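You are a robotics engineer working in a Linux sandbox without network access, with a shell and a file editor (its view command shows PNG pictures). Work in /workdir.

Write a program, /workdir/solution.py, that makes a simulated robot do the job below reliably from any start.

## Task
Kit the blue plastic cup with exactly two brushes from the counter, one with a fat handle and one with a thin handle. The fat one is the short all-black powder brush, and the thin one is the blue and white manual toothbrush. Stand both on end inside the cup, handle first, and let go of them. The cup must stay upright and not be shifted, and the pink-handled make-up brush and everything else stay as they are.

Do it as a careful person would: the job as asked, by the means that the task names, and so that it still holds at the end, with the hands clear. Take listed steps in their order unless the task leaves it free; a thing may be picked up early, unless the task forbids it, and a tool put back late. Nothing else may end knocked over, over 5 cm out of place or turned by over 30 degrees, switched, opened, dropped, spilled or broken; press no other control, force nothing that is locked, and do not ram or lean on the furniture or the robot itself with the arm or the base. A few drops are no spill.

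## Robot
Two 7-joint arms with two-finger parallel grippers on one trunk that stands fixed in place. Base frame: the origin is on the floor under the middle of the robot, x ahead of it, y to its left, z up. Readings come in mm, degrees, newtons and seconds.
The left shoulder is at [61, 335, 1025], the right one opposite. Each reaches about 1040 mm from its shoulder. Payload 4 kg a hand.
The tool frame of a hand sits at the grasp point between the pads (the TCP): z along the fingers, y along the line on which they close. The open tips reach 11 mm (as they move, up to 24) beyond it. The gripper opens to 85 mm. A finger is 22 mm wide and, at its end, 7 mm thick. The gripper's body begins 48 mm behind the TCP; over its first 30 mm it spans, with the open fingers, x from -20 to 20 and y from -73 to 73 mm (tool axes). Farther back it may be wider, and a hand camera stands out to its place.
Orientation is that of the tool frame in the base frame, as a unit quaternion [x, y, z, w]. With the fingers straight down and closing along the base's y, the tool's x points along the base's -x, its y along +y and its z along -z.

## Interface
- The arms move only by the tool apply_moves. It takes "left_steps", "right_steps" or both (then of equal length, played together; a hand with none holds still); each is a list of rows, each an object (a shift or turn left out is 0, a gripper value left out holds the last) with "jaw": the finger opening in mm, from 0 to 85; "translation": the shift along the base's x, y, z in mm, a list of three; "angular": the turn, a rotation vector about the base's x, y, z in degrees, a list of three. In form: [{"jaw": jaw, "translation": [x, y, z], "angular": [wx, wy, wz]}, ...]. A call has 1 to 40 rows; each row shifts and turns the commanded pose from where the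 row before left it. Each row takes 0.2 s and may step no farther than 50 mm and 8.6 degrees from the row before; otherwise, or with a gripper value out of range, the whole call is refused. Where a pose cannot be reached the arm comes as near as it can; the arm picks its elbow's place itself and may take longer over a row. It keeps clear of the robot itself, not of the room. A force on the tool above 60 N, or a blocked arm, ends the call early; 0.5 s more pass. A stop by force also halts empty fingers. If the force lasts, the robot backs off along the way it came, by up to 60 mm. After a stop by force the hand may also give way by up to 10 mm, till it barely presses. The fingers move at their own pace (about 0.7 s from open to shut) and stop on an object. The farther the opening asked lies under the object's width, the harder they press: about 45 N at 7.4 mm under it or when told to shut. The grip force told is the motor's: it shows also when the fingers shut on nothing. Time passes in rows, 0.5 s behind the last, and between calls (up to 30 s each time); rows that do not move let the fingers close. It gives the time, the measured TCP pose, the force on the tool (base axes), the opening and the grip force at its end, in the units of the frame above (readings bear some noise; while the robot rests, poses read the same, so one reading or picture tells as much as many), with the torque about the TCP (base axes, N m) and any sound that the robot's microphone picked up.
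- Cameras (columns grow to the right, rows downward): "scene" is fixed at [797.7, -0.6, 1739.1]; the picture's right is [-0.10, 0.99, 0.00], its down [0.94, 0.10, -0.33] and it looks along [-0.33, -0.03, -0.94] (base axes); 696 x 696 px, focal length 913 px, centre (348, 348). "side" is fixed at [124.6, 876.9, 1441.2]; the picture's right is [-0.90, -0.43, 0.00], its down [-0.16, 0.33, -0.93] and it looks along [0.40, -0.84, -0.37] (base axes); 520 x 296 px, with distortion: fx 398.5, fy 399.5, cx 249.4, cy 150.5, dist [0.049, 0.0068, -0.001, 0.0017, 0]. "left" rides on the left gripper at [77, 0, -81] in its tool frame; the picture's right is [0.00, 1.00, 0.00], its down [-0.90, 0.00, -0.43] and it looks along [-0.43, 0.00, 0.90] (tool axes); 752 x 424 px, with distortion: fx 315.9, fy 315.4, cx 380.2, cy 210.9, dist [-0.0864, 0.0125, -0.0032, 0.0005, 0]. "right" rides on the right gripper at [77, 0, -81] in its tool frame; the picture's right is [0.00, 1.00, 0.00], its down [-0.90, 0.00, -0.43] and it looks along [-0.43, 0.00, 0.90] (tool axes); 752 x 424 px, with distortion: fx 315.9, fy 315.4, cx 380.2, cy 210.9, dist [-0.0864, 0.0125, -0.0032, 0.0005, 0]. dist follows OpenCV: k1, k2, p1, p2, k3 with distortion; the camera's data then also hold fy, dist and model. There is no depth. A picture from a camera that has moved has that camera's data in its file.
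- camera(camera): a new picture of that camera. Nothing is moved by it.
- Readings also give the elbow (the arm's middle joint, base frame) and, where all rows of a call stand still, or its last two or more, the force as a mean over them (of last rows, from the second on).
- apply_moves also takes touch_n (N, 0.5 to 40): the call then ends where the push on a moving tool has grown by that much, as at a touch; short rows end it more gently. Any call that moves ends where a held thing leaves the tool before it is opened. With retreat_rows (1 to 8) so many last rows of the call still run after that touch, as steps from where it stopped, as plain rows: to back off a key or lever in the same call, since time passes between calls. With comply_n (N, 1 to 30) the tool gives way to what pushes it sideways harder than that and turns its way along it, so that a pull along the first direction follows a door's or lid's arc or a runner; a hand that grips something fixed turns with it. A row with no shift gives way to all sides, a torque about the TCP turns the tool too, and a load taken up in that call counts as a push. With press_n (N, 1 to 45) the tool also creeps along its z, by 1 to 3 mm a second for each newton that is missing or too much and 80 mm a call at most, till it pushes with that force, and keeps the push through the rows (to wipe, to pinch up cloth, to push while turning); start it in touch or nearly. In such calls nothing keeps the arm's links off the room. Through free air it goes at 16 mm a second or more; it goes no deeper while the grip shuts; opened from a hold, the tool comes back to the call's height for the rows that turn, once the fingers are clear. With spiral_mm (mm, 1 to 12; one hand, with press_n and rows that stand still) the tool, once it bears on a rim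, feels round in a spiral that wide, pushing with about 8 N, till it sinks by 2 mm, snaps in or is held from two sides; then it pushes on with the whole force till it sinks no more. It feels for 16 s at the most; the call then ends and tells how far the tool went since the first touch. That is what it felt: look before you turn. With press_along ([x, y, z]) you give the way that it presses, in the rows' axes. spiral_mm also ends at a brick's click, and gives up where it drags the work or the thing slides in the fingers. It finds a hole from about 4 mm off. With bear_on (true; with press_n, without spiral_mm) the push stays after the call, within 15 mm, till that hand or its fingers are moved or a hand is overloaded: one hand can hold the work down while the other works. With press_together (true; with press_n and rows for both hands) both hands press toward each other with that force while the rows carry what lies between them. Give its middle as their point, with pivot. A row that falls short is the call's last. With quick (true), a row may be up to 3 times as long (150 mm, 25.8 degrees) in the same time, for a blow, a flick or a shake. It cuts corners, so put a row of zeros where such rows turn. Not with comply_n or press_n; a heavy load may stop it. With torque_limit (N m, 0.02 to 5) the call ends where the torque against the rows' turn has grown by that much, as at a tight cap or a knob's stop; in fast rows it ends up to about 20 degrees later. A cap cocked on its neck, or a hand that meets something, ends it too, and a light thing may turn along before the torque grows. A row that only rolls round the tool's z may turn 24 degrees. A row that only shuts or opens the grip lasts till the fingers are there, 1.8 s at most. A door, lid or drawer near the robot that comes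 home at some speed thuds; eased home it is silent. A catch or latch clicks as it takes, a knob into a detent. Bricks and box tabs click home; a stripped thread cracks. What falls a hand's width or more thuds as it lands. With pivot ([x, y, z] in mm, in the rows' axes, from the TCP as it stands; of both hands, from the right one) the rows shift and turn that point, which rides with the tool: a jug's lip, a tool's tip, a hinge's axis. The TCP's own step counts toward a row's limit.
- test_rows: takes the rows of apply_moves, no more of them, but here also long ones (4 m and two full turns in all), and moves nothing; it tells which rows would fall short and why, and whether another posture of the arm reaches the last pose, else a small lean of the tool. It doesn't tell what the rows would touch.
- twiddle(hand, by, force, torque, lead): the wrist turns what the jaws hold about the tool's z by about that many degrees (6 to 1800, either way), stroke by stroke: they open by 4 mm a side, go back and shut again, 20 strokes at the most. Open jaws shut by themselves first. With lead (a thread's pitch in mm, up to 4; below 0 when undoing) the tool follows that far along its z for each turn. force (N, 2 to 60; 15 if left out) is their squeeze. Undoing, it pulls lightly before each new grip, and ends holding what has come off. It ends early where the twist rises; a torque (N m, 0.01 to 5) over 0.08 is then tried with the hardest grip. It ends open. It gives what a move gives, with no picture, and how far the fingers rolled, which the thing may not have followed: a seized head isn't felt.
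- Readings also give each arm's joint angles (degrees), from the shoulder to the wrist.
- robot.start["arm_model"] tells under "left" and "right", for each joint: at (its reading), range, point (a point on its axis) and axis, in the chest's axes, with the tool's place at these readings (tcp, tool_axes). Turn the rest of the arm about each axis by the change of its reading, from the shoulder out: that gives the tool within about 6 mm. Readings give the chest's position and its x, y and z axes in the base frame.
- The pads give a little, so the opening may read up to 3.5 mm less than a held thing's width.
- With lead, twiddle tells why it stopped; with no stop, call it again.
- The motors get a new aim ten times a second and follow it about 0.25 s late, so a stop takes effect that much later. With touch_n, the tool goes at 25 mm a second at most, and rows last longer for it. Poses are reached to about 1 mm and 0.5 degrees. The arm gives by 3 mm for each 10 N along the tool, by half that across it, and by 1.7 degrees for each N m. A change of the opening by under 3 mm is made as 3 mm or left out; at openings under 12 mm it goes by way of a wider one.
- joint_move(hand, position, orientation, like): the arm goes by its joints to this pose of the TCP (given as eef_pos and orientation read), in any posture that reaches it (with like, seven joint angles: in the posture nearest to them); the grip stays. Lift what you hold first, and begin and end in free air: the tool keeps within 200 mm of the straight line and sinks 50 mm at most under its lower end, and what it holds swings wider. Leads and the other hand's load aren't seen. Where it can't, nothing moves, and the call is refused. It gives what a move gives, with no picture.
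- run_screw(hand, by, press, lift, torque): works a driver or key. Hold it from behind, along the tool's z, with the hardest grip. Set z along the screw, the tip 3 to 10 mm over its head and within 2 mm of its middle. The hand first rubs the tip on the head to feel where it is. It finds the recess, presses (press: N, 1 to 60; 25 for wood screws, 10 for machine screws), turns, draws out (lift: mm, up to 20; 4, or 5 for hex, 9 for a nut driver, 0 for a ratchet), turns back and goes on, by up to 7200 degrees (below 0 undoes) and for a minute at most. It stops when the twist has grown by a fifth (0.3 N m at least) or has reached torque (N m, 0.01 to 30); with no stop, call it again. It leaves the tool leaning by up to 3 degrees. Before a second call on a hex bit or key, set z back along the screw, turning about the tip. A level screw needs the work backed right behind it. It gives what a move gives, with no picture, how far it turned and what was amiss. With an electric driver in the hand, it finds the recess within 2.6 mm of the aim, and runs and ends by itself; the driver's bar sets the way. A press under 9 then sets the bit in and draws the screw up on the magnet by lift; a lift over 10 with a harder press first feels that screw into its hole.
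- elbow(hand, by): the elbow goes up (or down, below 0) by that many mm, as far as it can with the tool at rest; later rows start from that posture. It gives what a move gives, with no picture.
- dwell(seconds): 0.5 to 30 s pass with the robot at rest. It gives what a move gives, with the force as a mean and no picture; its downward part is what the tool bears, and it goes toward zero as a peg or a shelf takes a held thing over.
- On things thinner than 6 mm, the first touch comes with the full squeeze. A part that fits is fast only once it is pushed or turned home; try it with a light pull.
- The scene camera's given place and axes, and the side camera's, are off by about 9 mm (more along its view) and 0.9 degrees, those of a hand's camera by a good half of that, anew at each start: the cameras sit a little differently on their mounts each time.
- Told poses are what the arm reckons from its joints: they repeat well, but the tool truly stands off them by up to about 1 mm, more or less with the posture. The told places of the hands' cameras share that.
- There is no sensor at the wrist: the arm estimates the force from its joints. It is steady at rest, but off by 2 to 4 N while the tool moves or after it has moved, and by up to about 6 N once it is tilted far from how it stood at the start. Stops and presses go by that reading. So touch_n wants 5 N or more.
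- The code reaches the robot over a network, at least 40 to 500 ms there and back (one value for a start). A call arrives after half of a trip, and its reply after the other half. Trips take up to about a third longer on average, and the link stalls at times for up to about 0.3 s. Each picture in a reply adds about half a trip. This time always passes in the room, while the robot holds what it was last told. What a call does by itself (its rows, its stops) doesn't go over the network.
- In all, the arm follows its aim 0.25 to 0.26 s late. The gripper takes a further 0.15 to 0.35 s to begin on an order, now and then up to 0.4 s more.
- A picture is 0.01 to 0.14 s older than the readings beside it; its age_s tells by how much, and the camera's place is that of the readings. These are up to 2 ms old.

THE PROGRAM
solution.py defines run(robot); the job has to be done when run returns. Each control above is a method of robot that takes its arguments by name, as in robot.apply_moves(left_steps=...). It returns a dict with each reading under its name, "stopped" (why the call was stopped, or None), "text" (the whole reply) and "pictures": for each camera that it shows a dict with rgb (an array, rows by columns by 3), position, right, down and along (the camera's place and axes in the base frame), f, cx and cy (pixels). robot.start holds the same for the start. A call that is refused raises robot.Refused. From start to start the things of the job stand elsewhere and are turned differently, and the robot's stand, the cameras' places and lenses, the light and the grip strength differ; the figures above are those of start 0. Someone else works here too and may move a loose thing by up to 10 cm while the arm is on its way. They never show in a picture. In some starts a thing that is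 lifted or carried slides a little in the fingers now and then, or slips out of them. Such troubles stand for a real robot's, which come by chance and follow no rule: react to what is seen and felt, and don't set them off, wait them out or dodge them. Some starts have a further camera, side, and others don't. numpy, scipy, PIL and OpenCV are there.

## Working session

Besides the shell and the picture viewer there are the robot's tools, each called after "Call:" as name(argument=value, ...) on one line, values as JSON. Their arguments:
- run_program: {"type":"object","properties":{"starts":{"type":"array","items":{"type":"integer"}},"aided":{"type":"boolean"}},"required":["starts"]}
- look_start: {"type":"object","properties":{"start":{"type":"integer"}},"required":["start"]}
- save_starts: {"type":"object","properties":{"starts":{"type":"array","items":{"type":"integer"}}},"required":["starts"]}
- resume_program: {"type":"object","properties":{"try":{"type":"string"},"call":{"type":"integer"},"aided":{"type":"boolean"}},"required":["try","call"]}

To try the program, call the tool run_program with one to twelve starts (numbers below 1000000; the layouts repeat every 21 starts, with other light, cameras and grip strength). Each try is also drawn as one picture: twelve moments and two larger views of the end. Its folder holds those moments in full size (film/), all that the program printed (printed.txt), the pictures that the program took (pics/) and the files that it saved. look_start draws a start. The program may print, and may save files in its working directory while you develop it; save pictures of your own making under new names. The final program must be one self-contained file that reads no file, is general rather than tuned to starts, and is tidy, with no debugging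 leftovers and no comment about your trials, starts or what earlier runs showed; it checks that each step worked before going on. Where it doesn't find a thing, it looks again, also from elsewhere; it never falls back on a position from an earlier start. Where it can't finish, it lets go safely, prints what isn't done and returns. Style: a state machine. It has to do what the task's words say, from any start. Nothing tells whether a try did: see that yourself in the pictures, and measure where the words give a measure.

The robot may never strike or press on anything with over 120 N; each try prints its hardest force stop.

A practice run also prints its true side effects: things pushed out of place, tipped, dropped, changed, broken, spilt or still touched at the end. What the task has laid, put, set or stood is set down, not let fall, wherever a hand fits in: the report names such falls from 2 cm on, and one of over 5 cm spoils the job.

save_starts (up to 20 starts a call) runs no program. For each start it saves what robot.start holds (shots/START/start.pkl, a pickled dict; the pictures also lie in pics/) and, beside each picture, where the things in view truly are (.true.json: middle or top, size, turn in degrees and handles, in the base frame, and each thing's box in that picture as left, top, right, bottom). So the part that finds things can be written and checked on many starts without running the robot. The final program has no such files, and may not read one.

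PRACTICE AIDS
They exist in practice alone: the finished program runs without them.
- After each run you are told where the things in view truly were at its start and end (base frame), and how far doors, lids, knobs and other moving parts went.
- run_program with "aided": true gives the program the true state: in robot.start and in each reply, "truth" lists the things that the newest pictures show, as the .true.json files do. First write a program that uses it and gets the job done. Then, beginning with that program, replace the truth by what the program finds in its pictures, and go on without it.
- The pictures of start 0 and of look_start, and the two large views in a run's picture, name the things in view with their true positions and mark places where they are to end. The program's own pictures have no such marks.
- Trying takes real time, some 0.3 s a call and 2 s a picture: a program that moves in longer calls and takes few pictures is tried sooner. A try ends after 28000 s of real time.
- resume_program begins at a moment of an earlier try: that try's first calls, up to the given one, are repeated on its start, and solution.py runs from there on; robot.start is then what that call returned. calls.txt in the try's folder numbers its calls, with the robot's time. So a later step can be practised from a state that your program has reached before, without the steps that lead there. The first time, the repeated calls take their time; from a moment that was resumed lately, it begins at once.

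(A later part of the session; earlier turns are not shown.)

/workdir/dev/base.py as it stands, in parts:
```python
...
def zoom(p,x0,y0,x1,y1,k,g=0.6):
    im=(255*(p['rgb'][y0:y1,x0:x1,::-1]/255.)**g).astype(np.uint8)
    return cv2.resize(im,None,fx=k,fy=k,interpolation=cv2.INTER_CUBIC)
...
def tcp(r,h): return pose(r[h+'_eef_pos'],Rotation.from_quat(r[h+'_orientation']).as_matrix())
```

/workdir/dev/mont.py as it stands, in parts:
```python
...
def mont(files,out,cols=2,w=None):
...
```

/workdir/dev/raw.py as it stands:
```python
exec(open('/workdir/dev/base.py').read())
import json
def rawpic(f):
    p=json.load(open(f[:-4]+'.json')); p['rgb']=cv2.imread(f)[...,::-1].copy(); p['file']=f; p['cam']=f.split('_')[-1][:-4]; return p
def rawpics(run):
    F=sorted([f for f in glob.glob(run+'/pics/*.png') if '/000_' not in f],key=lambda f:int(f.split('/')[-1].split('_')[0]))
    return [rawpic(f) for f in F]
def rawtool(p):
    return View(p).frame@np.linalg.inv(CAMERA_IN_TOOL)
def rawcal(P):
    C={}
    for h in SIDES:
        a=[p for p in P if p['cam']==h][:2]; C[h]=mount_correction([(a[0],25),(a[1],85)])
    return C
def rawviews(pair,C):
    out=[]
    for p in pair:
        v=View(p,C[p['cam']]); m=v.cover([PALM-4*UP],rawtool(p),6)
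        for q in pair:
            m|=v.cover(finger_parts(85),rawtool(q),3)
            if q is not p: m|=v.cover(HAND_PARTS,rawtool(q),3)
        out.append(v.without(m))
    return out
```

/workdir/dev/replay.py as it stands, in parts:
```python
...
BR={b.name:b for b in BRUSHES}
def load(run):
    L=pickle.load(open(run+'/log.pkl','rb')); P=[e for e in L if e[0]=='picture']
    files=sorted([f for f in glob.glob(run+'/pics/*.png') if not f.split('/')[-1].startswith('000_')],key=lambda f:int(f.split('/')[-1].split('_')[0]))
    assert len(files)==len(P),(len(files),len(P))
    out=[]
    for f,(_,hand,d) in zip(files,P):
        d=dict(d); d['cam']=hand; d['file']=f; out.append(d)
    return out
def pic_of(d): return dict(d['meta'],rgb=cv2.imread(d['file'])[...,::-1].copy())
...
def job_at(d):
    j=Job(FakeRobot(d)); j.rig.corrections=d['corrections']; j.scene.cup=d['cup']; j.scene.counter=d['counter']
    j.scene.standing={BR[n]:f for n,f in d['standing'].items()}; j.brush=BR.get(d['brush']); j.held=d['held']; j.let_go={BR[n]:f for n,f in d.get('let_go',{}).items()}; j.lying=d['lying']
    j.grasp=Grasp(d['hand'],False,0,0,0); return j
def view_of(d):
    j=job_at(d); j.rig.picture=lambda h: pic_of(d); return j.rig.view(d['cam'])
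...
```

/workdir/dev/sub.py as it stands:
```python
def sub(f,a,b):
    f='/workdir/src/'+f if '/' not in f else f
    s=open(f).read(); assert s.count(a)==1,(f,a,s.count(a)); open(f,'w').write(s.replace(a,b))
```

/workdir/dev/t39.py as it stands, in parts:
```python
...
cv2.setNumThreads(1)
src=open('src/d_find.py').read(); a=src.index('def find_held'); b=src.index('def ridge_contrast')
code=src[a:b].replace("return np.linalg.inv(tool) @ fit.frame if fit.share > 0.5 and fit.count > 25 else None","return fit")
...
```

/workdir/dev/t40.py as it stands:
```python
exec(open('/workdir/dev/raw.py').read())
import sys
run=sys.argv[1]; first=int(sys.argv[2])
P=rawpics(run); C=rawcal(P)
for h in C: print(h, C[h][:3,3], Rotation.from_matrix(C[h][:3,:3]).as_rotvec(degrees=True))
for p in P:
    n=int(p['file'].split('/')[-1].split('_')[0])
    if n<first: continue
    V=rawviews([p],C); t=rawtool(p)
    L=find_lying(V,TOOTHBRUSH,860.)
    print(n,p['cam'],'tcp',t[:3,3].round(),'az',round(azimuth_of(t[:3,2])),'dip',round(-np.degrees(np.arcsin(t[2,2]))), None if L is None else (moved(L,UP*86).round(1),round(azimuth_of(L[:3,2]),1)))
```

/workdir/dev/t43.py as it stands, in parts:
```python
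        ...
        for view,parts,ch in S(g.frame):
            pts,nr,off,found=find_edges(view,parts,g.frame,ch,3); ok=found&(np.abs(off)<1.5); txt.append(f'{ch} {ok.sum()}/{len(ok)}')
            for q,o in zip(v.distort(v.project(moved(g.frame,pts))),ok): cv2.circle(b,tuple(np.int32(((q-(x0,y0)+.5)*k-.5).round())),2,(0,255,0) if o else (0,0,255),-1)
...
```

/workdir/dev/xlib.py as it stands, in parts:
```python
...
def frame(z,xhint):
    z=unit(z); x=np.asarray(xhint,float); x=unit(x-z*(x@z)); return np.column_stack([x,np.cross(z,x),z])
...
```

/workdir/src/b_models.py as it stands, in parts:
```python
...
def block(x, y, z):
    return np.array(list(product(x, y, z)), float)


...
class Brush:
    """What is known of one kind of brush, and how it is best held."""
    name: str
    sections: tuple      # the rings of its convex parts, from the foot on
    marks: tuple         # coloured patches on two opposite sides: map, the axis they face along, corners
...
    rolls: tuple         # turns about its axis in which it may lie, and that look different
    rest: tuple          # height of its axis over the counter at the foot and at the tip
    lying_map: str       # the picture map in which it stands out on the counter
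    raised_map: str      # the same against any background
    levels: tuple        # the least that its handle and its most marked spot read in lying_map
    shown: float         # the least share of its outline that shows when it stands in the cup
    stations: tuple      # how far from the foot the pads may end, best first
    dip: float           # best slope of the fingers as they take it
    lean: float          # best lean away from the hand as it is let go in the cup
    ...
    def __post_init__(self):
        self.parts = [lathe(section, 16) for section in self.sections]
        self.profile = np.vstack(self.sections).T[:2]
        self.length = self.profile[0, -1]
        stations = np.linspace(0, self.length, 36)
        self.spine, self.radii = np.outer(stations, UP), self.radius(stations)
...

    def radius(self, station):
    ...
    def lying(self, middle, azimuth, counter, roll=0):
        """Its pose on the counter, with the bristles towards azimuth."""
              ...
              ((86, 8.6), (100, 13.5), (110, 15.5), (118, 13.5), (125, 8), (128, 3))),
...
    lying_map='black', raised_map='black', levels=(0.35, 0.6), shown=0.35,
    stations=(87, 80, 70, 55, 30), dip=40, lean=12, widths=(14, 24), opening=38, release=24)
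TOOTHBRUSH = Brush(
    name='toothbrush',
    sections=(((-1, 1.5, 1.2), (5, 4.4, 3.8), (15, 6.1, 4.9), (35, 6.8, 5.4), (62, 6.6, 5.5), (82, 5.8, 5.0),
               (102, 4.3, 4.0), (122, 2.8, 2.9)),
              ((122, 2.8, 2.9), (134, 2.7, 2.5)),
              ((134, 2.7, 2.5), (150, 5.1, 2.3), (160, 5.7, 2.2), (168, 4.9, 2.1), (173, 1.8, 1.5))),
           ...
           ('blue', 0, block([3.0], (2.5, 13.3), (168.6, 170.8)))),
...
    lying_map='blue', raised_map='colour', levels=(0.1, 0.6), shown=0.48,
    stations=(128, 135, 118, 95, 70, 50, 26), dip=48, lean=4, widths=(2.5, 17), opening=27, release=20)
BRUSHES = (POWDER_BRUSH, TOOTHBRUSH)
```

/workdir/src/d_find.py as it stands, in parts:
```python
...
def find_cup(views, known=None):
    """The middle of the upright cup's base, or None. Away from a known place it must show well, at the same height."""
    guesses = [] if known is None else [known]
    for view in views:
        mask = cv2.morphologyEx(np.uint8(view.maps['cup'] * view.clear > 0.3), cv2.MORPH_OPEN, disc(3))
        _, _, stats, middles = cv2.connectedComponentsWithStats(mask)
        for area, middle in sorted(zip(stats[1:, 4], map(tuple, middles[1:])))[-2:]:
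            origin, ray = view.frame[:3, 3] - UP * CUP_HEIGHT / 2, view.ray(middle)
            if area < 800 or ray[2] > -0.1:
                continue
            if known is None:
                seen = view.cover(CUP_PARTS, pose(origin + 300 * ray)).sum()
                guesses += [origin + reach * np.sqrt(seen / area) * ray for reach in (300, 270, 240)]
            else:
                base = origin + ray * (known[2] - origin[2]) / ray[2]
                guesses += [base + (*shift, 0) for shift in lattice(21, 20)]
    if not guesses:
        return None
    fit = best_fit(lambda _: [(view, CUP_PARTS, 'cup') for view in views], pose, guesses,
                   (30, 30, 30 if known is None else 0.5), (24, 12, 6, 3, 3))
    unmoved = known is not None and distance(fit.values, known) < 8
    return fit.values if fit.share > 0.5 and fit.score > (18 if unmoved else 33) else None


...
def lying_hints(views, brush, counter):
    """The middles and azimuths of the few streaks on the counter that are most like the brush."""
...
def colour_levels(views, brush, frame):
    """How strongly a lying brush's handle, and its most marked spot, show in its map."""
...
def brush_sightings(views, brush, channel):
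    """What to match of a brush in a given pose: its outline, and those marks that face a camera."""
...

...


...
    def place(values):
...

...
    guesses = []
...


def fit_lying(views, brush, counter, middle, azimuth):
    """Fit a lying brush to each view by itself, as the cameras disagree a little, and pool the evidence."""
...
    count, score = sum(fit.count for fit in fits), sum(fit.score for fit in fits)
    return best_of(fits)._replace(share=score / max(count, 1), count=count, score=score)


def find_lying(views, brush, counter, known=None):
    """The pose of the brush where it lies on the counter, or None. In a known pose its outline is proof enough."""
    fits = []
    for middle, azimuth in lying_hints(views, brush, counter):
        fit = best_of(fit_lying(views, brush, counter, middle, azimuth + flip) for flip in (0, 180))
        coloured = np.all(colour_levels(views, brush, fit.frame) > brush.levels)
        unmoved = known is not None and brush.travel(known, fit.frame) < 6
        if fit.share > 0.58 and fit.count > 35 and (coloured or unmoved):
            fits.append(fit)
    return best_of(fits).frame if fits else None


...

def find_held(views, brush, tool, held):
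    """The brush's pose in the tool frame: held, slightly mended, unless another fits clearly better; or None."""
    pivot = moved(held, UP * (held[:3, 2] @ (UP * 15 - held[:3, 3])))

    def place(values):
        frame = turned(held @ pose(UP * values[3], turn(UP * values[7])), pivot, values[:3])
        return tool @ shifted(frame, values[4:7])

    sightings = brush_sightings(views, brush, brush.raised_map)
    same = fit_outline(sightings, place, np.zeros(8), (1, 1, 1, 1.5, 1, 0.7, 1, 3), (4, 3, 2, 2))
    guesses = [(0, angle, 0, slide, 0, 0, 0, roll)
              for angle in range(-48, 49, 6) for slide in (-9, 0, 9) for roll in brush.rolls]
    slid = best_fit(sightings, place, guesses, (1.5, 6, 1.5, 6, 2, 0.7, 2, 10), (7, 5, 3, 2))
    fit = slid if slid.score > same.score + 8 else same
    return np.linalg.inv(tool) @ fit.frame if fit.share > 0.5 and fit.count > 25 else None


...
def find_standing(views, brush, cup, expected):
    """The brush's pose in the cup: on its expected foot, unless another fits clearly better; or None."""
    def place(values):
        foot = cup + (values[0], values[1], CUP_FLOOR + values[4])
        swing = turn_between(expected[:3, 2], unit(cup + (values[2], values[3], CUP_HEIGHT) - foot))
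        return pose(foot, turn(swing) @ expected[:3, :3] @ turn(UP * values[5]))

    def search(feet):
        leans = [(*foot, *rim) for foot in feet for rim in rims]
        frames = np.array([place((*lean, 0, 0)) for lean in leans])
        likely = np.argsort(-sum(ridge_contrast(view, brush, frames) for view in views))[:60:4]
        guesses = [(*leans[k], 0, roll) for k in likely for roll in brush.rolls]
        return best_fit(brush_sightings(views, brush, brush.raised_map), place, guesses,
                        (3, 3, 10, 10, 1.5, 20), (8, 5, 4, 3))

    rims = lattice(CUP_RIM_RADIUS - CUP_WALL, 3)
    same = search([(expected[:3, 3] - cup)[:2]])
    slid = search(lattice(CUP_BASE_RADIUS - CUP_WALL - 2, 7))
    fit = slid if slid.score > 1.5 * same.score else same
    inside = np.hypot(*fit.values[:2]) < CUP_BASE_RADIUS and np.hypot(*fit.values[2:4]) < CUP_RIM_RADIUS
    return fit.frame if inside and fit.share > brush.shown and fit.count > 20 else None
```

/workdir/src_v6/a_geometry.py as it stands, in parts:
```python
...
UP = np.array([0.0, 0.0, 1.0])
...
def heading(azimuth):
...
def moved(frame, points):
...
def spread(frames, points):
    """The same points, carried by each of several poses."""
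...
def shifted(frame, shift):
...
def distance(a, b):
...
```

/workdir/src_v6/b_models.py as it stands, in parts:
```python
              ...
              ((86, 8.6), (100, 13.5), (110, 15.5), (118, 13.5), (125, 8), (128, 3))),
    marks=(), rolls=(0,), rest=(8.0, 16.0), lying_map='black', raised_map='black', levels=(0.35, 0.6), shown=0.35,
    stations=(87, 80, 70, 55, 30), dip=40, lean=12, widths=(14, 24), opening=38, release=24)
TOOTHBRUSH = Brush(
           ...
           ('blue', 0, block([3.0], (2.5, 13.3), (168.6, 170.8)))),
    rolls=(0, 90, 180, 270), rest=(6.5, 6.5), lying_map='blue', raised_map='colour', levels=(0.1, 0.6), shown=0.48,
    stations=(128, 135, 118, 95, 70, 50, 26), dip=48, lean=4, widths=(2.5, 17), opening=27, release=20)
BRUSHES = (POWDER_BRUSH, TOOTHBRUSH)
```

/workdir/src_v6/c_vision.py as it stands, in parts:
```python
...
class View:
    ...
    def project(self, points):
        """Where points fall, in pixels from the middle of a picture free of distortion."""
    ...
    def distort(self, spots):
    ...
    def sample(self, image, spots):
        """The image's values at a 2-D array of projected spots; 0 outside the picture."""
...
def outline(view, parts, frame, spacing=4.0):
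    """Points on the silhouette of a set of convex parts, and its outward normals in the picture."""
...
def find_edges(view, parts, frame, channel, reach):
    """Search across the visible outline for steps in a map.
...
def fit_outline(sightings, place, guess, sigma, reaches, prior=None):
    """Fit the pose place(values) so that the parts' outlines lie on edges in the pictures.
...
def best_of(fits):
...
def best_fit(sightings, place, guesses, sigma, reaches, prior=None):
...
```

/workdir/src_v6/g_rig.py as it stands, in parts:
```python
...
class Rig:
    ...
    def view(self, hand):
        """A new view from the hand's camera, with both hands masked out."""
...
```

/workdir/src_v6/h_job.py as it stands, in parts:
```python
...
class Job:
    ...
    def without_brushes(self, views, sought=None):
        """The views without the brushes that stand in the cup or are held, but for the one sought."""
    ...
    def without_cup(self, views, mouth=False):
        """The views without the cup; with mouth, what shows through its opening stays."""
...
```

```bash
cd /workdir; python3 - <<'E'
exec(open('dev/sub.py').read())
sub('b_models.py',"""    rolls: tuple         # turns""","""    tuft: tuple          # x, y and z of a grid of points inside its bristles
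    rolls: tuple         # turns""")
sub('b_models.py',"""        self.spine, self.radii = np.outer(stations, UP), self.radius(stations)
""","""        self.spine, self.radii = np.outer(stations, UP), self.radius(stations)
        self.core = np.vstack([block([0], [0], np.arange(0, self.length)), block(*self.tuft)])
""")
sub('b_models.py',"""    marks=(), rolls=(0,), rest=(8.0, 16.0), lying_map='black', raised_map='black', levels=(0.35, 0.6), shown=0.35,
""","""    marks=(), tuft=((0,), (-11, 11), range(100, 119)), rolls=(0,), rest=(8.0, 16.0),
    lying_map='black', raised_map='black', levels=(0.35, 0.6), shown=0.35,
""")
sub('b_models.py',"""    rolls=(0, 90, 180, 270), rest=(6.5, 6.5), lying_map='blue', raised_map='colour', levels=(0.1, 0.6), shown=0.48,
""","""    tuft=((0,), (7, 11), range(147, 171)), rolls=(0, 90, 180, 270), rest=(6.5, 6.5),
    lying_map='blue', raised_map='colour', levels=(0.1, 0.6), shown=0.48,
""")
old=open('src/d_find.py').read(); a=old.index('def fit_lying'); b=old.index('def find_lying')
sub('d_find.py',old[a:b],'''def overlaps(view, brush, frames):
    """How much of the lying brush, in each of these poses, falls on its own colour rather than on bare counter."""
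    spots = view.project(spread(frames, brush.core))
    levels, clear = view.sample(view.maps[brush.lying_map], spots), view.sample(view.clear, spots) > 0.99
    usual = max(np.percentile(levels[clear], 60) if clear.any() else 0, brush.levels[0])
    return np.sum((np.clip(levels / usual, 0, 1) - 0.5) * clear, 1)


def fit_lying_in(view, brush, counter, middle, azimuth):
    """Fit a lying brush to one view: across by its outline, along by its area, then finely by its outline."""
    def place(values):
        return brush.lying(values[:2], *values[2:])

    sightings, sigma = brush_sightings([view], brush, brush.lying_map), (10, 10, 5, 0.5, 15)
    guesses = [(*middle, azimuth, counter, roll) for roll in brush.rolls]
    rough = best_fit(sightings, place, guesses, sigma, (8, 6, 4, 3)).values
    guesses = []
    for roll in brush.rolls:
        start = np.append(rough[:4], roll)
        shifts = np.outer(sorted(range(-40, 41), key=abs), heading(rough[2]))
        best = shifts[overlaps(view, brush, shifted(place(start), shifts)).argmax()]
        guesses.append(start + (*best, 0, 0))
    return best_fit(sightings, place, guesses, sigma, (4, 3, 3))


def fit_lying(views, brush, counter, middle, azimuth):
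    """Fit a lying brush to each view by itself, as the cameras disagree a little, and pool the evidence."""
    fits = [fit_lying_in(view, brush, counter, middle, azimuth) for view in views]
    count, score = sum(fit.count for fit in fits), sum(fit.score for fit in fits)
    return best_of(fits)._replace(share=score / max(count, 1), count=count, score=score)


''')
E
cat > dev/t45.py <<'E'
# lengthwise error of find_lying: argv = which source (old/new), part, parts
exec(open('/workdir/dev/replay.py').read())
cv2.setNumThreads(1)
which,k,n=sys.argv[1],int(sys.argv[2]),int(sys.argv[3])
if which=='old': exec(open('src_v6/d_find.py').read())
S=pickle.load(open('/tmp/lying.pkl','rb')); S=[d for i,d in enumerate(S) if d['brush']=='toothbrush' or i%3==0][k::n]; R=[]
try: H=pickle.load(open(f'/tmp/hints{k}.pkl','rb'))
except Exception: H={}
for d in S:
    b=BR[d['brush']]; j=job_at(d); V=j.without_cup(j.without_brushes([view_of(d)])); t=np.array(d['truth'][b.name]['centre'])
    if d['file'] not in H: H[d['file']]=lying_hints(V,b,d['counter'])
    near=[h for h in H[d['file']] if distance(h[0],t[:2])<60]
    if not near: R.append((d['file'],b.name,d['state'],None)); continue
    t0=time.time(); m,a=near[0]; F=[fit_lying(V,b,d['counter'],m,a+f) for f in (0,180)]; f=best_of(F)
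    e=moved(f.frame,UP*b.length/2)-t; ax=f.frame[:3,2]
    R.append((d['file'],b.name,d['state'],dict(along=e@ax,across=e@np.cross(UP,ax),share=f.share,count=f.count,values=f.values,ratio=min(x.score for x in F)/max(f.score,1e-9),z=tcp(d['readings'],d['cam'])[2,3],time=time.time()-t0,col=colour_levels(V,b,f.frame))))
pickle.dump(H,open(f'/tmp/hints{k}.pkl','wb')); pickle.dump(R,open(f'/tmp/ly_{which}{k}.pkl','wb'))
E
cat > dev/t46.py <<'E'
import pickle,sys,numpy as np
np.set_printoptions(precision=1,suppress=True,linewidth=170)
L={w:pickle.load(open(f'/tmp/ly_{w}0.pkl','rb'))+pickle.load(open(f'/tmp/ly_{w}1.pkl','rb')) for w in('old','new')}
for b in('toothbrush','powder brush'):
  for name,sel in(('survey',lambda r:r[2]=='SURVEY'),('cruise',lambda r:r[2]=='APPROACH' and r[3]['z']>1000),('hover',lambda r:r[2]=='APPROACH' and r[3]['z']<1000)):
    for w in L:
        X=[r[3] for r in L[w] if r[1]==b and r[3] and sel(r)]; A=[x for x in X if x['share']>.58 and x['count']>35]; e=np.array([x['along'] for x in A])
        print(b,name,w,len(X),'accepted',len(A),'along pct 0,2,50,98,100',np.percentile(e,(0,2,50,98,100)),'>5:',int(np.sum(np.abs(e-np.median(e))>5)),'share min/med %.2f %.2f'%(min(x['share'] for x in X),np.median([x['share'] for x in X])),'ratio max %.2f'%max(x['ratio'] for x in A),'t %.2f'%np.mean([x['time'] for x in X]))
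for o,n in zip(L['old'],L['new']):
    if n[3] and (abs(n[3]['along']-(3 if n[1]=='toothbrush' else 0))>7 or n[3]['share']<.6 or abs((n[3]['values'][2]-o[3]['values'][2]+180)%360-180)>10): print(n[0][5:],n[1][:5],n[2],*[f"| {x['along']:.1f} {x['across']:.1f} sh {x['share']:.2f} n{x['count']} az {x['values'][2]%360:.0f} roll {x['values'][4]:.0f}" for x in(o[3],n[3])])
E
time (for k in 0 1; do (python3 dev/t45.py old $k 2; python3 dev/t45.py new $k 2) & done; wait); python3 dev/t46.py
```

```text
toothbrush survey old 90 accepted 90 along pct 0,2,50,98,100 [-15.3  -9.3  -1.3   1.4   3.1] >5: 5 share min/med 0.71 0.84 ratio max 0.65 t 0.48
toothbrush survey new 90 accepted 90 along pct 0,2,50,98,100 [-7.8 -6.9 -0.9  1.7  2.3] >5: 4 share min/med 0.71 0.83 ratio max 0.66 t 0.18
toothbrush cruise old 72 accepted 72 along pct 0,2,50,98,100 [-2.7 -2.4 -0.7  1.1  2.1] >5: 0 share min/med 0.76 0.83 ratio max 0.57 t 0.48
toothbrush cruise new 72 accepted 72 along pct 0,2,50,98,100 [-2.8 -2.4 -0.6  1.1  2.4] >5: 0 share min/med 0.76 0.83 ratio max 0.58 t 0.18
toothbrush hover old 71 accepted 71 along pct 0,2,50,98,100 [-15.5 -10.   -1.4   1.    4. ] >5: 6 share min/med 0.69 0.77 ratio max 0.44 t 0.59
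toothbrush hover new 71 accepted 70 along pct 0,2,50,98,100 [-3.1 -2.8 -1.2  1.1  3.8] >5: 1 share min/med 0.56 0.77 ratio max 0.42 t 0.22
real	3m14.260s
user	5m56.305s
sys	0m7.958s
Traceback (most recent call last):
  File "/workdir/dev/t46.py", line 8, in <module>
    print(b,name,w,len(X),'accepted',len(A),'along pct 0,2,50,98,100',np.percentile(e,(0,2,50,98,100)),'>5:',int(np.sum(np.abs(e-np.median(e))>5)),'share min/med %.2f %.2f'%(min(x['share'] for x in X),np.median([x['share'] for x in X])),'ratio max %.2f'%max(x['ratio'] for x in A),'t %.2f'%np.mean([x['time'] for x in X]))
                                                                      ~~~~~~~~~~~~~^^^^^^^^^^^^^^^^^^^
IndexError: index -1 is out of bounds for axis 0 with size 0
```

```bash
cd /workdir; sed -i 's/^        print(b,name,w/        if X: print(b,name,w/' dev/t46.py; python3 dev/t46.py | tail -n +7; python3 dev/t40.py runs/028_start436 70 | cut -c1-100 | awk '{print $1,$2,$(NF-4),$(NF-3),$(NF-2),$(NF-1),$NF}' | sed 's/(array//; s/866\.[0-9]//' | paste - - - ; python3 dev/t40.py runs/028_start443 76 | head -32 | awk '{print $1,$2,$(NF-4),$(NF-3),$(NF-2),$(NF-1),$NF}' | sed 's/(array//; s/866\.[0-9]//' | paste - - -
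```

```text
powder brush cruise old 10 accepted 10 along pct 0,2,50,98,100 [2.2 2.4 3.6 4.8 4.8] >5: 0 share min/med 0.96 0.99 ratio max 0.35 t 0.06
powder brush cruise new 10 accepted 10 along pct 0,2,50,98,100 [2.4 2.5 3.4 4.5 4.6] >5: 0 share min/med 0.97 0.99 ratio max 0.35 t 0.02
powder brush hover old 9 accepted 9 along pct 0,2,50,98,100 [2.1 2.2 2.8 3.7 3.8] >5: 0 share min/med 0.88 0.96 ratio max 0.25 t 0.08
powder brush hover new 9 accepted 9 along pct 0,2,50,98,100 [2.  2.1 2.8 3.7 3.7] >5: 0 share min/med 0.88 0.93 ratio max 0.24 t 0.03
021_start208/pics/084_right.png tooth SURVEY | -5.5 -3.0 sh 0.85 n83 az 90 roll -0 | -5.5 -3.0 sh 0.83 n81 az 90 roll 1
021_start210/pics/084_right.png tooth SURVEY | -4.7 -1.6 sh 0.85 n85 az 90 roll -3 | -4.5 -1.7 sh 0.81 n80 az 90 roll -4
021_start212/pics/079_right.png tooth SURVEY | -5.2 -2.1 sh 0.84 n82 az 90 roll 0 | -4.9 -2.1 sh 0.84 n82 az 90 roll 1
021_start214/pics/072_right.png tooth SURVEY | -5.5 -1.8 sh 0.78 n75 az 90 roll -0 | -5.7 -1.7 sh 0.79 n77 az 90 roll 1
021_start215/pics/076_right.png tooth SURVEY | -15.3 -2.3 sh 0.83 n81 az 90 roll 3 | -6.1 -2.4 sh 0.75 n74 az 90 roll -0
022_start233/pics/076_right.png tooth SURVEY | -4.8 -0.6 sh 0.87 n84 az 90 roll -3 | -5.3 -0.5 sh 0.85 n82 az 90 roll 1
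021_start209/pics/075_right.png tooth SURVEY | -4.2 -3.6 sh 0.84 n83 az 90 roll 0 | -4.5 -3.6 sh 0.84 n82 az 90 roll 2
022_start212/pics/080_right.png tooth SURVEY | -5.2 -2.3 sh 0.80 n79 az 90 roll -1 | -4.8 -2.3 sh 0.78 n77 az 90 roll -0
022_start212/pics/104_right.png tooth SURVEY | -1.5 -2.3 sh 0.79 n56 az 90 roll -2 | -6.8 -2.3 sh 0.75 n53 az 90 roll -1
023_start229/pics/080_right.png tooth SURVEY | -7.8 -2.6 sh 0.85 n81 az 90 roll 1 | -7.8 -2.6 sh 0.84 n81 az 90 roll 3
023_start231/pics/073_right.png tooth SURVEY | -4.6 -2.6 sh 0.81 n82 az 90 roll -2 | -4.3 -2.6 sh 0.80 n81 az 90 roll -3
023_start231/pics/097_right.png tooth SURVEY | -7.4 -3.4 sh 0.75 n57 az 91 roll 1 | -7.1 -3.5 sh 0.73 n55 az 91 roll 2
023_start232/pics/088_left.png tooth APPROACH | -15.5 -3.4 sh 0.75 n75 az 90 roll 183 | 0.6 -4.4 sh 0.56 n74 az 90 roll 99
left [2.59 1.38 3.63] [-0.28 0.22 -0.16]	right [-6.4 -0.56] [ 0.1 -0.43 -0.41]	73 left 50 ([750.7, 92.5, ]), 90.6)
74 right 50 ([749.9, 87.2, ]), 90.5)	82 left 56 ([751.6, 91.5, ]), 90.6)	86 left 56 ([750.9, 91.3, ]), 90.0)
91 left ([805.8, 130. , ]), 91.4)	98 left 48 ([805.8, 130.5, ]), 91.7)	99 right 48 ([804.7, 124.2, ]), 91.2)
106 left 48 ([806.9, 129.7, ]), 91.7)	110 left 48 ([805.8, 129.8, ]), 91.2)	115 left 48 ([805.7, 129.4, ]), 91.1)
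128 left 50 ([792.7, 135.4, ]), 74.4)	129 right 50 ([790.8, 130.6, ]), 74.2)	136 right 35 ([792.6, 133.6, ]), 73.7)
141 right 35 ([792.4, 133.7, ]), 73.7)	144 right az 68 dip 35 None	151 left 48 ([793.2, 136.4, ]), 74.7)
152 right 48 ([792.7, 135.1, ]), 74.3)	159 right 35 ([792.6, 133.4, ]), 73.7)	163 right 35 ([792.6, 133.5, ]), 73.6)
167 right az 69 dip 35 None	173 left 40 ([792.2, 136.1, ]), 74.4)	174 right 40 ([790.9, 132.6, ]), 74.1)
182 right 48 ([792.7, 133.1, ]), 74.4)	185 right 48 ([792.5, 134.4, ]), 74.0)	190 right 48 ([792.3, 134.5, ]), 73.5)
200 left 40 ([774.3, 147.4, ]), 63.5)	201 right 40 ([773.1, 144.8, ]), 63.7)	208 left 48 ([773.9, 146.2, ]), 63.6)
211 left az 58 dip 48 None	216 left az 58 dip 48 None	228 left 50 ([774.7, 150.8, ]), 68.3)
230 right ([772.6, 146. , ]), 67.9)	236 right 48 ([774.8, 148.5, ]), 68.3)	241 right 48 ([774.8, 148.5, ]), 68.2)
244 right 48 ([774.8, 149.7, ]), 67.6)	251 left 48 ([774.1, 150.6, ]), 68.4)	258 right 48 ([774.8, 148.1, ]), 68.3)
262 right 48 ([774.7, 149.8, ]), 67.6)	268 left 48 ([774.1, 150.3, ]), 68.4)	276 right 48 ([774.8, 148.5, ]), 68.3)
279 right 48 ([774.8, 149.9, ]), 67.5)	286 left ([774. , 150.3, ]), 68.3)	293 right 48 ([774.7, 148.2, ]), 68.3)
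297 right 48 ([774.7, 148.4, ]), 68.3)	301 right 48 ([774.9, 149.6, ]), 67.6)	307 left 48 ([774.1, 150.4, ]), 68.4)
315 right 48 ([774.9, 148.3, ]), 68.3)	318 right 48 ([774.6, 149.6, ]), 67.6)	324 left 48 ([775.3, 151.4, ]), 68.2)
325 right 48 ([771.3, 141.9, ]), 68.0)	332 right 48 ([774.9, 148.4, ]), 68.3)	335 right 48 ([774.5, 149.8, ]), 67.6)
341 left 48 ([774.1, 150.5, ]), 68.4)	349 right 48 ([774.9, 148.4, ]), 68.2)	353 right 48 ([774.8, 148.2, ]), 68.2)
356 right 48 ([774.6, 149.8, ]), 67.6)	363 left 48 ([774.3, 150.3, ]), 68.4)	
left [ 6.21 -13.32] [-0.07 0.09 -0.04]	right [ -3.67] [ 0.2 -0.2 -0.16]	76 left ([750.1, 92. , ]), 90.3)
77 right 50 ([749.9, 89.7, ]), 90.2)	85 left 76 ([750.7, 91.3, ]), 90.4)	89 left 76 ([810.1, 103.2, ]), 94.3)
95 left 56 ([809.7, 106.2, ]), 94.5)	99 left ([810.2, 105. , ]), 94.1)	106 left 48 ([807.6, 125.3, ]), 94.7)
107 right 48 ([809.3, 104.4, ]), 93.7)	114 left 56 ([809.5, 106.2, ]), 94.4)	118 left 56 ([810.6, 100.4, ]), 93.9)
125 left ([809. , 106.6, ]), 94.4)	126 right 40 ([808.9, 105.7, ]), 94.3)	133 left 56 ([809.7, 106.4, ]), 94.6)
137 left ([810.2, 104. , ]), 94.0)	144 left ([809. , 106.5, ]), 94.3)	145 right 60 ([809.8, 105.6, ]), 94.2)
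152 left 56 ([809.6, 106.2, ]), 94.6)	155 left 56 ([810.1, 104.2, ]), 94.1)	162 left ([809. , 106.7, ]), 94.4)
163 right 50 ([809.5, 105.1, ]), 94.0)	170 left 56 ([809.4, 106.1, ]), 94.6)	173 left 56 ([810.2, 104.6, ]), 94.1)
178 left 56 ([810.5, 98.6, ]), 93.4)	196 left 50 ([791.7, 85.9, ]), 151.5)	197 right 50 ([792.7, 85.2, ]), 151.4)
204 left 48 ([792.3, 85.8, ]), 151.4)	207 left 48 ([792.7, 85.9, ]), 151.4)	211 left 48 ([790.8, 86.8, ]), 151.4)
222 left 50 ([792.9, 95.4, ]), 151.5)	223 right 50 ([793.9, 93.9, ]), 152.1)	
```

```bash
cd /workdir; cat > dev/t47.py <<'E'
exec(open('/workdir/dev/replay.py').read())
S={d['file']:d for d in pickle.load(open('/tmp/lying.pkl','rb'))}; R=pickle.load(open('/tmp/ly_new0.pkl','rb'))+pickle.load(open('/tmp/ly_new1.pkl','rb')); B=TOOTHBRUSH
print(Counter(int(round(r[3]['values'][4]/90)*90)%360 for r in R if r[1]=='toothbrush' and r[3]))
rows=[]
for f,n,st,x in R:
    if n!='toothbrush' or not x or st!='APPROACH' or abs(np.sin(np.radians(x['values'][4])))>.3: continue
    d=S[f]; v=view_of(d); F=B.lying(x['values'][:2],*x['values'][2:])
    for ch in('blue','colour'):
        pts,nr,off,found=find_edges(v,B.parts,F,ch,5); depth=moved(v.to_camera,moved(F,pts))[:,2]
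        for p,o,k,z in zip(pts,off,found,depth):
            if k and abs(p[1])>abs(p[0]): rows.append((ch=='blue',x['z']<1000,p[2],np.sign(p[1]),o*z/v.focal[0]))
rows=np.array(rows,float)
for blue in(1,0):
  for hov in(0,1):
    for s in(1,-1):
        r=rows[(rows[:,0]==blue)&(rows[:,1]==hov)&(rows[:,3]==s)]
        print('blue' if blue else 'col ','hover' if hov else 'cruis',f'{s:+d}',' '.join(f'{a}:{np.median(q):+.1f}' if len(q:=r[(r[:,2]>=a)&(r[:,2]<a+10),4])>3 else f'{a}:  - ' for a in range(0,170,10)))
ims=[]
d=S['runs/023_start232/pics/088_left.png']; v=view_of(d); j=job_at(d); t=np.array(d['truth']['toothbrush']['centre'])
for roll in(90,180):
    g=fit_outline(brush_sightings([v],B,'blue'),lambda v:B.lying(v[:2],*v[2:]),(t[0]+3.5,t[1],90,d['counter'],roll),(10,10,5,.5,15),(4,3,3)); print(g.values,g.share,g.count)
    b=zoom(pic_of(d),280,150,480,424,3,1)
    for view,parts,ch in brush_sightings([v],B,'blue')(g.frame):
        pts,nr,off,found=find_edges(view,parts,g.frame,ch,3); ok=found&(np.abs(off)<1.5)
        for q,o in zip(v.distort(v.project(moved(g.frame,pts))),ok): cv2.circle(b,tuple(np.int32(((q-(280,150)+.5)*3-.5).round())),2,(0,255,0) if o else (0,0,255),-1)
    ims.append(b)
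mont(ims,'dev/o_t41.png',2)
E
python3 dev/t47.py
```

```text
Counter({0: 160, 90: 53, 270: 16, 180: 4})
blue cruis +1 0:+0.7 10:+1.5 20:+1.7 30:+1.7 40:+1.5 50:+0.5 60:-0.3 70:-0.7 80:-0.9 90:-1.0 100:-0.8 110:-0.5 120:-0.1 130:+0.2 140:+0.4 150:  -  160:  - 
blue cruis -1 0:-0.5 10:+0.3 20:+0.5 30:+0.3 40:-0.0 50:-0.4 60:-0.2 70:+0.0 80:+0.1 90:+0.0 100:+0.0 110:+0.1 120:+0.2 130:+0.0 140:-0.2 150:-0.5 160:-0.4
blue hover +1 0:+0.9 10:+1.3 20:+1.3 30:+1.3 40:+1.1 50:+0.5 60:-0.2 70:-0.7 80:-0.9 90:-1.0 100:-0.9 110:-0.5 120:-0.2 130:-0.0 140:+0.4 150:+0.5 160:  - 
blue hover -1 0:-0.0 10:-0.0 20:-0.1 30:-0.1 40:-0.0 50:+0.2 60:-0.1 70:+0.1 80:+0.2 90:+0.1 100:+0.1 110:+0.1 120:+0.1 130:-0.1 140:-0.5 150:-0.5 160:-0.4
col  cruis +1 0:-1.5 10:-1.4 20:-1.4 30:-1.3 40:-1.1 50:-1.0 60:-1.2 70:-1.3 80:-1.6 90:-1.5 100:-1.4 110:-1.0 120:-0.6 130:-0.2 140:-0.1 150:-0.1 160:-0.1
col  cruis -1 0:-2.1 10:-2.5 20:-2.7 30:-2.5 40:-2.3 50:-1.8 60:-1.2 70:-0.6 80:-0.6 90:-0.6 100:-0.5 110:-0.4 120:-0.3 130:-0.4 140:-0.6 150:-0.5 160:-0.5
col  hover +1 0:-0.4 10:-0.6 20:-0.7 30:-0.7 40:-0.5 50:-0.6 60:-0.8 70:-0.9 80:-1.1 90:-1.2 100:-1.0 110:-0.7 120:-0.4 130:-0.2 140:+0.1 150:+0.2 160:+0.2
col  hover -1 0:-1.7 10:-2.1 20:-2.1 30:-2.1 40:-1.9 50:-1.4 60:-0.7 70:-0.1 80:+0.1 90:-0.0 100:-0.1 110:-0.1 120:-0.0 130:-0.3 140:-0.8 150:-0.8 160:-0.7
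[715.38 192.95  89.64 860.52  98.64] 0.556390977443609 74
[715.05 191.96  90.05 860.53 178.79] 0.6823529411764706 58
```

View /workdir/dev/o_t41.png

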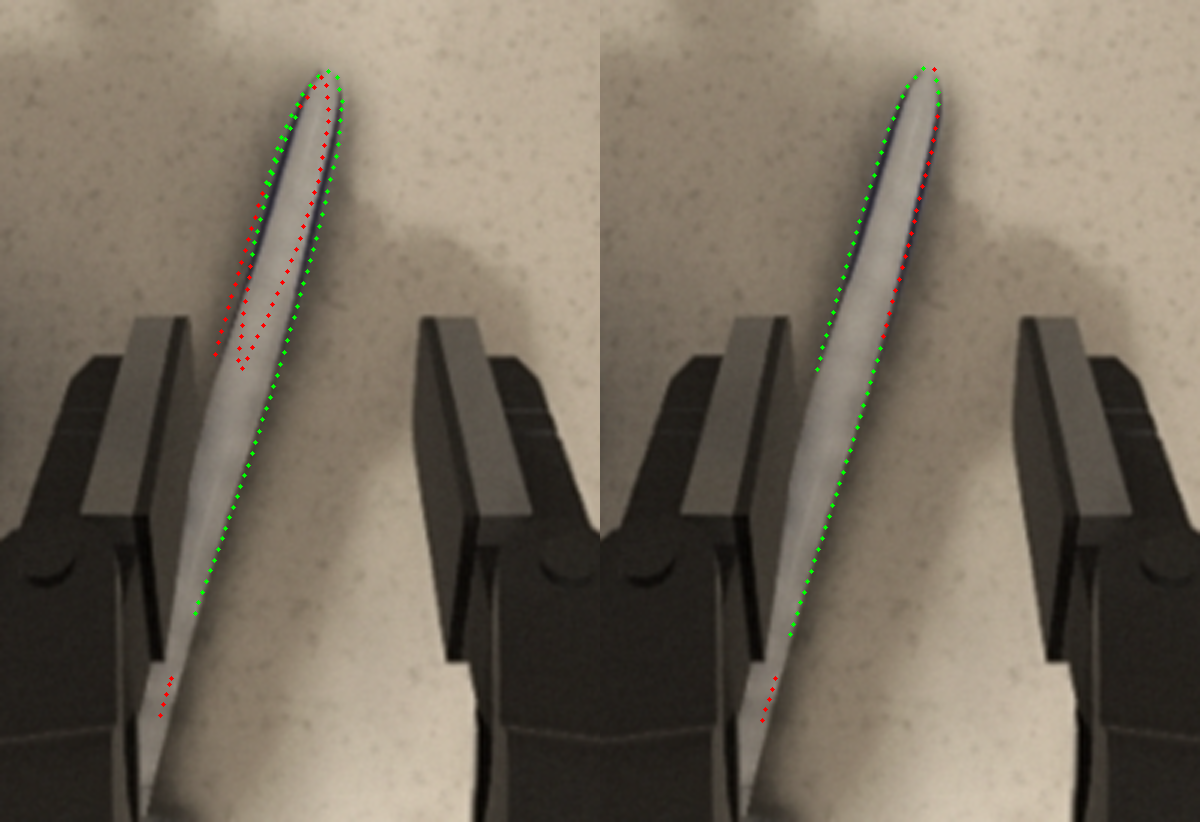

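```bash
cd /workdir; python3 - <<'E'
exec(open('dev/sub.py').read())
sub('b_models.py',"""(5, 4.4, 3.8), (15, 6.1, 4.9), (35, 6.8, 5.4), (62, 6.6, 5.5), (82, 5.8, 5.0),
               (102, 4.3, 4.0), (122, 2.8, 2.9)),""","""(5, 4.4, 4.2), (15, 6.1, 5.5), (35, 6.8, 6.0), (62, 6.6, 5.4), (82, 5.8, 4.6),
               (102, 4.3, 3.7), (122, 2.8, 2.9)),""")
E
cat > dev/t48.py <<'E'
# held and standing toothbrush fits, old profile against new
exec(open('/workdir/dev/replay.py').read())
cv2.setNumThreads(1)
import dataclasses
NEW=TOOTHBRUSH; OLD=dataclasses.replace(NEW,sections=(((-1, 1.5, 1.2), (5, 4.4, 3.8), (15, 6.1, 4.9), (35, 6.8, 5.4), (62, 6.6, 5.5), (82, 5.8, 5.0),(102, 4.3, 4.0), (122, 2.8, 2.9)),*NEW.sections[1:]))
src=open('src/d_find.py').read(); a=src.index('def find_held')
exec(src[a:].replace("return np.linalg.inv(tool) @ fit.frame if fit.share > 0.5 and fit.count > 25 else None","return fit").replace("return fit.frame if inside and fit.share > brush.shown and fit.count > 20 else None","return fit"))
for run in sys.argv[1:]:
    D=load(run); I=[i for i,d in enumerate(D) if d['state']=='AIM' and d['brush']=='toothbrush'][:2]
    if not I: continue
    d=D[I[0]]; j=job_at(d); V=j.without_cup([view_of(D[i]) for i in I],mouth=True); T=tcp(d['readings'],d['hand'])
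    fa,fb=(find_held(V,b,T,d['held']) for b in (OLD,NEW)); s=f'{run[5:]} held {fa.share:.2f} {fb.share:.2f} foot diff {distance(fb.frame[:3,3],fa.frame[:3,3]):.1f}'
    I=[i for i,d in enumerate(D) if d['state']=='VERIFY' and d['brush']=='toothbrush'][:3]
    if I:
        d=D[I[-1]]; j=job_at(d); V=j.without_cup(j.without_brushes([view_of(D[i]) for i in I],NEW),mouth=True)
        fa,fb=(find_standing(V,b,d['cup'],j.let_go[NEW]) for b in (OLD,NEW)); s+=f' standing {fa.share:.2f} {fb.share:.2f} n {fa.count} {fb.count}'
    print(s,flush=True)
E
(python3 dev/t45.py new 0 2; python3 dev/t48.py runs/023_* > /tmp/a.txt) & (python3 dev/t45.py new 1 2; python3 dev/t48.py runs/022_* runs/021_*[0-3] > /tmp/b.txt); wait; python3 dev/t46.py | grep -v SURVEY | cut -c1-200; cat /tmp/a.txt /tmp/b.txt
```

```text
toothbrush survey old 90 accepted 90 along pct 0,2,50,98,100 [-15.3  -9.3  -1.3   1.4   3.1] >5: 5 share min/med 0.71 0.84 ratio max 0.65 t 0.48
toothbrush survey new 90 accepted 90 along pct 0,2,50,98,100 [-7.5 -5.4 -0.9  1.7  2.4] >5: 1 share min/med 0.72 0.87 ratio max 0.64 t 0.18
toothbrush cruise old 72 accepted 72 along pct 0,2,50,98,100 [-2.7 -2.4 -0.7  1.1  2.1] >5: 0 share min/med 0.76 0.83 ratio max 0.57 t 0.48
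toothbrush cruise new 72 accepted 72 along pct 0,2,50,98,100 [-2.6 -2.4 -0.6  1.1  2.7] >5: 0 share min/med 0.75 0.90 ratio max 0.56 t 0.18
toothbrush hover old 71 accepted 71 along pct 0,2,50,98,100 [-15.5 -10.   -1.4   1.    4. ] >5: 6 share min/med 0.69 0.77 ratio max 0.44 t 0.59
toothbrush hover new 71 accepted 71 along pct 0,2,50,98,100 [-3.  -2.7 -1.1  1.1  3.8] >5: 0 share min/med 0.71 0.82 ratio max 0.39 t 0.22
powder brush cruise old 10 accepted 10 along pct 0,2,50,98,100 [2.2 2.4 3.6 4.8 4.8] >5: 0 share min/med 0.96 0.99 ratio max 0.35 t 0.06
powder brush cruise new 10 accepted 10 along pct 0,2,50,98,100 [2.4 2.5 3.4 4.5 4.6] >5: 0 share min/med 0.97 0.99 ratio max 0.35 t 0.03
powder brush hover old 9 accepted 9 along pct 0,2,50,98,100 [2.1 2.2 2.8 3.7 3.8] >5: 0 share min/med 0.88 0.96 ratio max 0.25 t 0.08
powder brush hover new 9 accepted 9 along pct 0,2,50,98,100 [2.  2.1 2.8 3.7 3.7] >5: 0 share min/med 0.88 0.93 ratio max 0.24 t 0.03
023_start225 held 0.74 0.75 foot diff 0.6 standing 0.80 0.78 n 114 112
023_start226 held 0.75 0.74 foot diff 0.3 standing 0.58 0.58 n 95 96
023_start227 held 0.79 0.73 foot diff 2.1 standing 0.71 0.71 n 140 149
023_start228 held 0.83 0.74 foot diff 2.2 standing 0.46 0.46 n 90 92
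023_start229 held 0.78 0.73 foot diff 0.6 standing 0.82 0.81 n 147 148
023_start230 held 0.72 0.73 foot diff 0.1 standing 0.69 0.67 n 117 118
023_start231 held 0.78 0.77 foot diff 2.2 standing 0.70 0.70 n 133 133
023_start232 held 0.79 0.75 foot diff 0.6 standing 0.74 0.74 n 135 134
023_start234 held 0.80 0.77 foot diff 1.3 standing 0.83 0.81 n 120 116
023_start235 held 0.82 0.74 foot diff 0.9 standing 0.76 0.75 n 135 134
023_start236 held 0.72 0.75 foot diff 2.6 standing 0.41 0.42 n 71 74
023_start237 held 0.82 0.76 foot diff 0.8 standing 0.75 0.76 n 126 127
022_start212 held 0.76 0.78 foot diff 1.6 standing 0.72 0.73 n 91 91
022_start220 held 0.80 0.79 foot diff 0.8 standing 0.74 0.74 n 110 110
022_start221 held 0.78 0.81 foot diff 2.4 standing 0.57 0.61 n 69 74
022_start222 held 0.75 0.74 foot diff 0.5 standing 0.79 0.77 n 112 109
022_start223 held 0.73 0.71 foot diff 0.1 standing 0.58 0.58 n 66 64
022_start224 held 0.80 0.73 foot diff 0.9 standing 0.55 0.58 n 69 71
022_start233 held 0.74 0.70 foot diff 4.3 standing 0.39 0.39 n 63 63
022_start254 held 0.76 0.68 foot diff 4.6 standing 0.50 0.50 n 73 73
021_start210 held 0.74 0.74 foot diff 0.7 standing 0.52 0.52 n 72 72
021_start211 held 0.69 0.68 foot diff 0.5 standing 0.79 0.79 n 159 158
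021_start213 held 0.84 0.77 foot diff 1.1 standing 0.68 0.68 n 123 123
```

```bash
cd /workdir; cat > dev/t49.py <<'E'
exec(open('/workdir/dev/replay.py').read())
src=open('src/d_find.py').read(); a=src.index('def find_held')
exec(src[a:].replace("return fit.frame if inside and fit.share > brush.shown and fit.count > 20 else None","return fit"))
B=TOOTHBRUSH; ims=[]
for run in sys.argv[1:]:
    D=load(run); I=[i for i,d in enumerate(D) if d['state']=='VERIFY' and d['brush']=='toothbrush'][:3]
    d=D[I[-1]]; j=job_at(d); V=j.without_cup(j.without_brushes([view_of(D[i]) for i in I],B),mouth=True)
    g=find_standing(V,B,d['cup'],j.let_go[B]); print(run,g.values,round(g.share,2),g.count,'true',np.array(d['truth']['toothbrush']['centre'])-moved(g.frame,UP*86.5),d['truth']['toothbrush']['tilt'],np.degrees(np.arccos(g.frame[2,2])).round())
    for i,v in zip(I,V):
        u=v.distort(v.project(moved(g.frame,B.spine[[24]])))[0]; x0=int(np.clip(u[0]-90,0,752-180)); y0=int(np.clip(u[1]-80,0,424-160))
        b=zoom(pic_of(D[i]),x0,y0,x0+180,y0+160,2.6,0.8); txt=[]
        for view,parts,ch in brush_sightings([v],B,'colour')(g.frame):
            pts,nr,off,found=find_edges(view,parts,g.frame,ch,3); ok=found&(np.abs(off)<1.5); txt.append(f'{ch} {ok.sum()}/{len(ok)}')
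            for q,o in zip(v.distort(v.project(moved(g.frame,pts))),ok): cv2.circle(b,tuple(np.int32(((q-(x0,y0)+.5)*2.6-.5).round())),2,(0,255,0) if o else (0,0,255),-1)
        one=find_standing([v],B,d['cup'],j.let_go[B]); print('    ',txt,'alone',round(one.share,2),one.count); ims.append(b)
mont(ims,'dev/o_t41.png',3)
E
python3 dev/t49.py runs/022_start233 runs/023_start236 runs/023_start228; grep -A12 "^VERIFY toothbrush" runs/022_start233/dev.txt | cut -c1-200
```

```text
runs/022_start233 [-11.82 -12.06  24.53 -22.71  -0.18 214.04] 0.39 63 true [-1.7   6.03 -4.43] 152 21.0
     ['colour 14/24', 'dark 0/0', 'blue 2/7', 'blue 1/7', 'blue 0/7'] alone 0.95 20
     ['colour 10/22', 'blue 2/7', 'blue 0/7', 'blue 0/7'] alone 0.88 15
     ['colour 31/44', 'blue 0/10', 'blue 2/10', 'blue 3/10'] alone 0.83 15
runs/023_start236 [ -4.15  15.16 -20.81 -18.66  -2.06  26.5 ] 0.42 74 true [ 4.94  2.21 -0.69] 152 21.0
     ['colour 24/53', 'dark 0/0', 'blue 3/8', 'blue 4/8', 'blue 3/8'] alone 0.9 76
     ['colour 5/16', 'blue 2/5', 'blue 3/7', 'blue 0/0'] alone 0.38 20
     ['colour 32/56', 'dark 0/9'] alone 0.69 51
runs/023_start228 [ 1.65  9.67 30.33  7.38 -0.23 -2.99] 0.46 92 true [-7.24  3.7  -6.33] 152 17.0
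     ['colour 18/52', 'blue 8/9', 'blue 4/9', 'blue 3/8'] alone 0.78 54
     ['colour 9/28', 'dark 0/0', 'blue 0/5', 'blue 0/5', 'blue 0/5'] alone 0.51 24
     ['colour 34/43', 'blue 0/11', 'blue 9/11', 'blue 8/11'] alone 0.96 23
VERIFY toothbrush t=193.7 pic#27
     cup 0.9 [758.  250.2 860. ] share 0.97 n 203 err [-0.   0.2 -0. ]
     standing powder brush True [-7.6  5.5 18.7 -2.8  1.2  3.5] 0.66 n66 s44 / [-4.6  9.5 19.2 -2.4  0.9  3. ] 0.66 n66 s44 err [ 1.4 -2.7  1.6] tilt 16.2 true 20
     standing toothbrush True [-12.5 -10.8  24.1 -23.   -0.2 115. ] 0.58 n80 s47 / [-13.1 -11.3  18.8 -20.6  -0.1 288.2] 0.43 n56 s24 err [ 2.1 -5.8  4. ] tilt 21.8 true 152
SURVEY toothbrush t=207.3 pic#30
FINISH toothbrush t=207.3 pic#30
real 348 cpu 63
```

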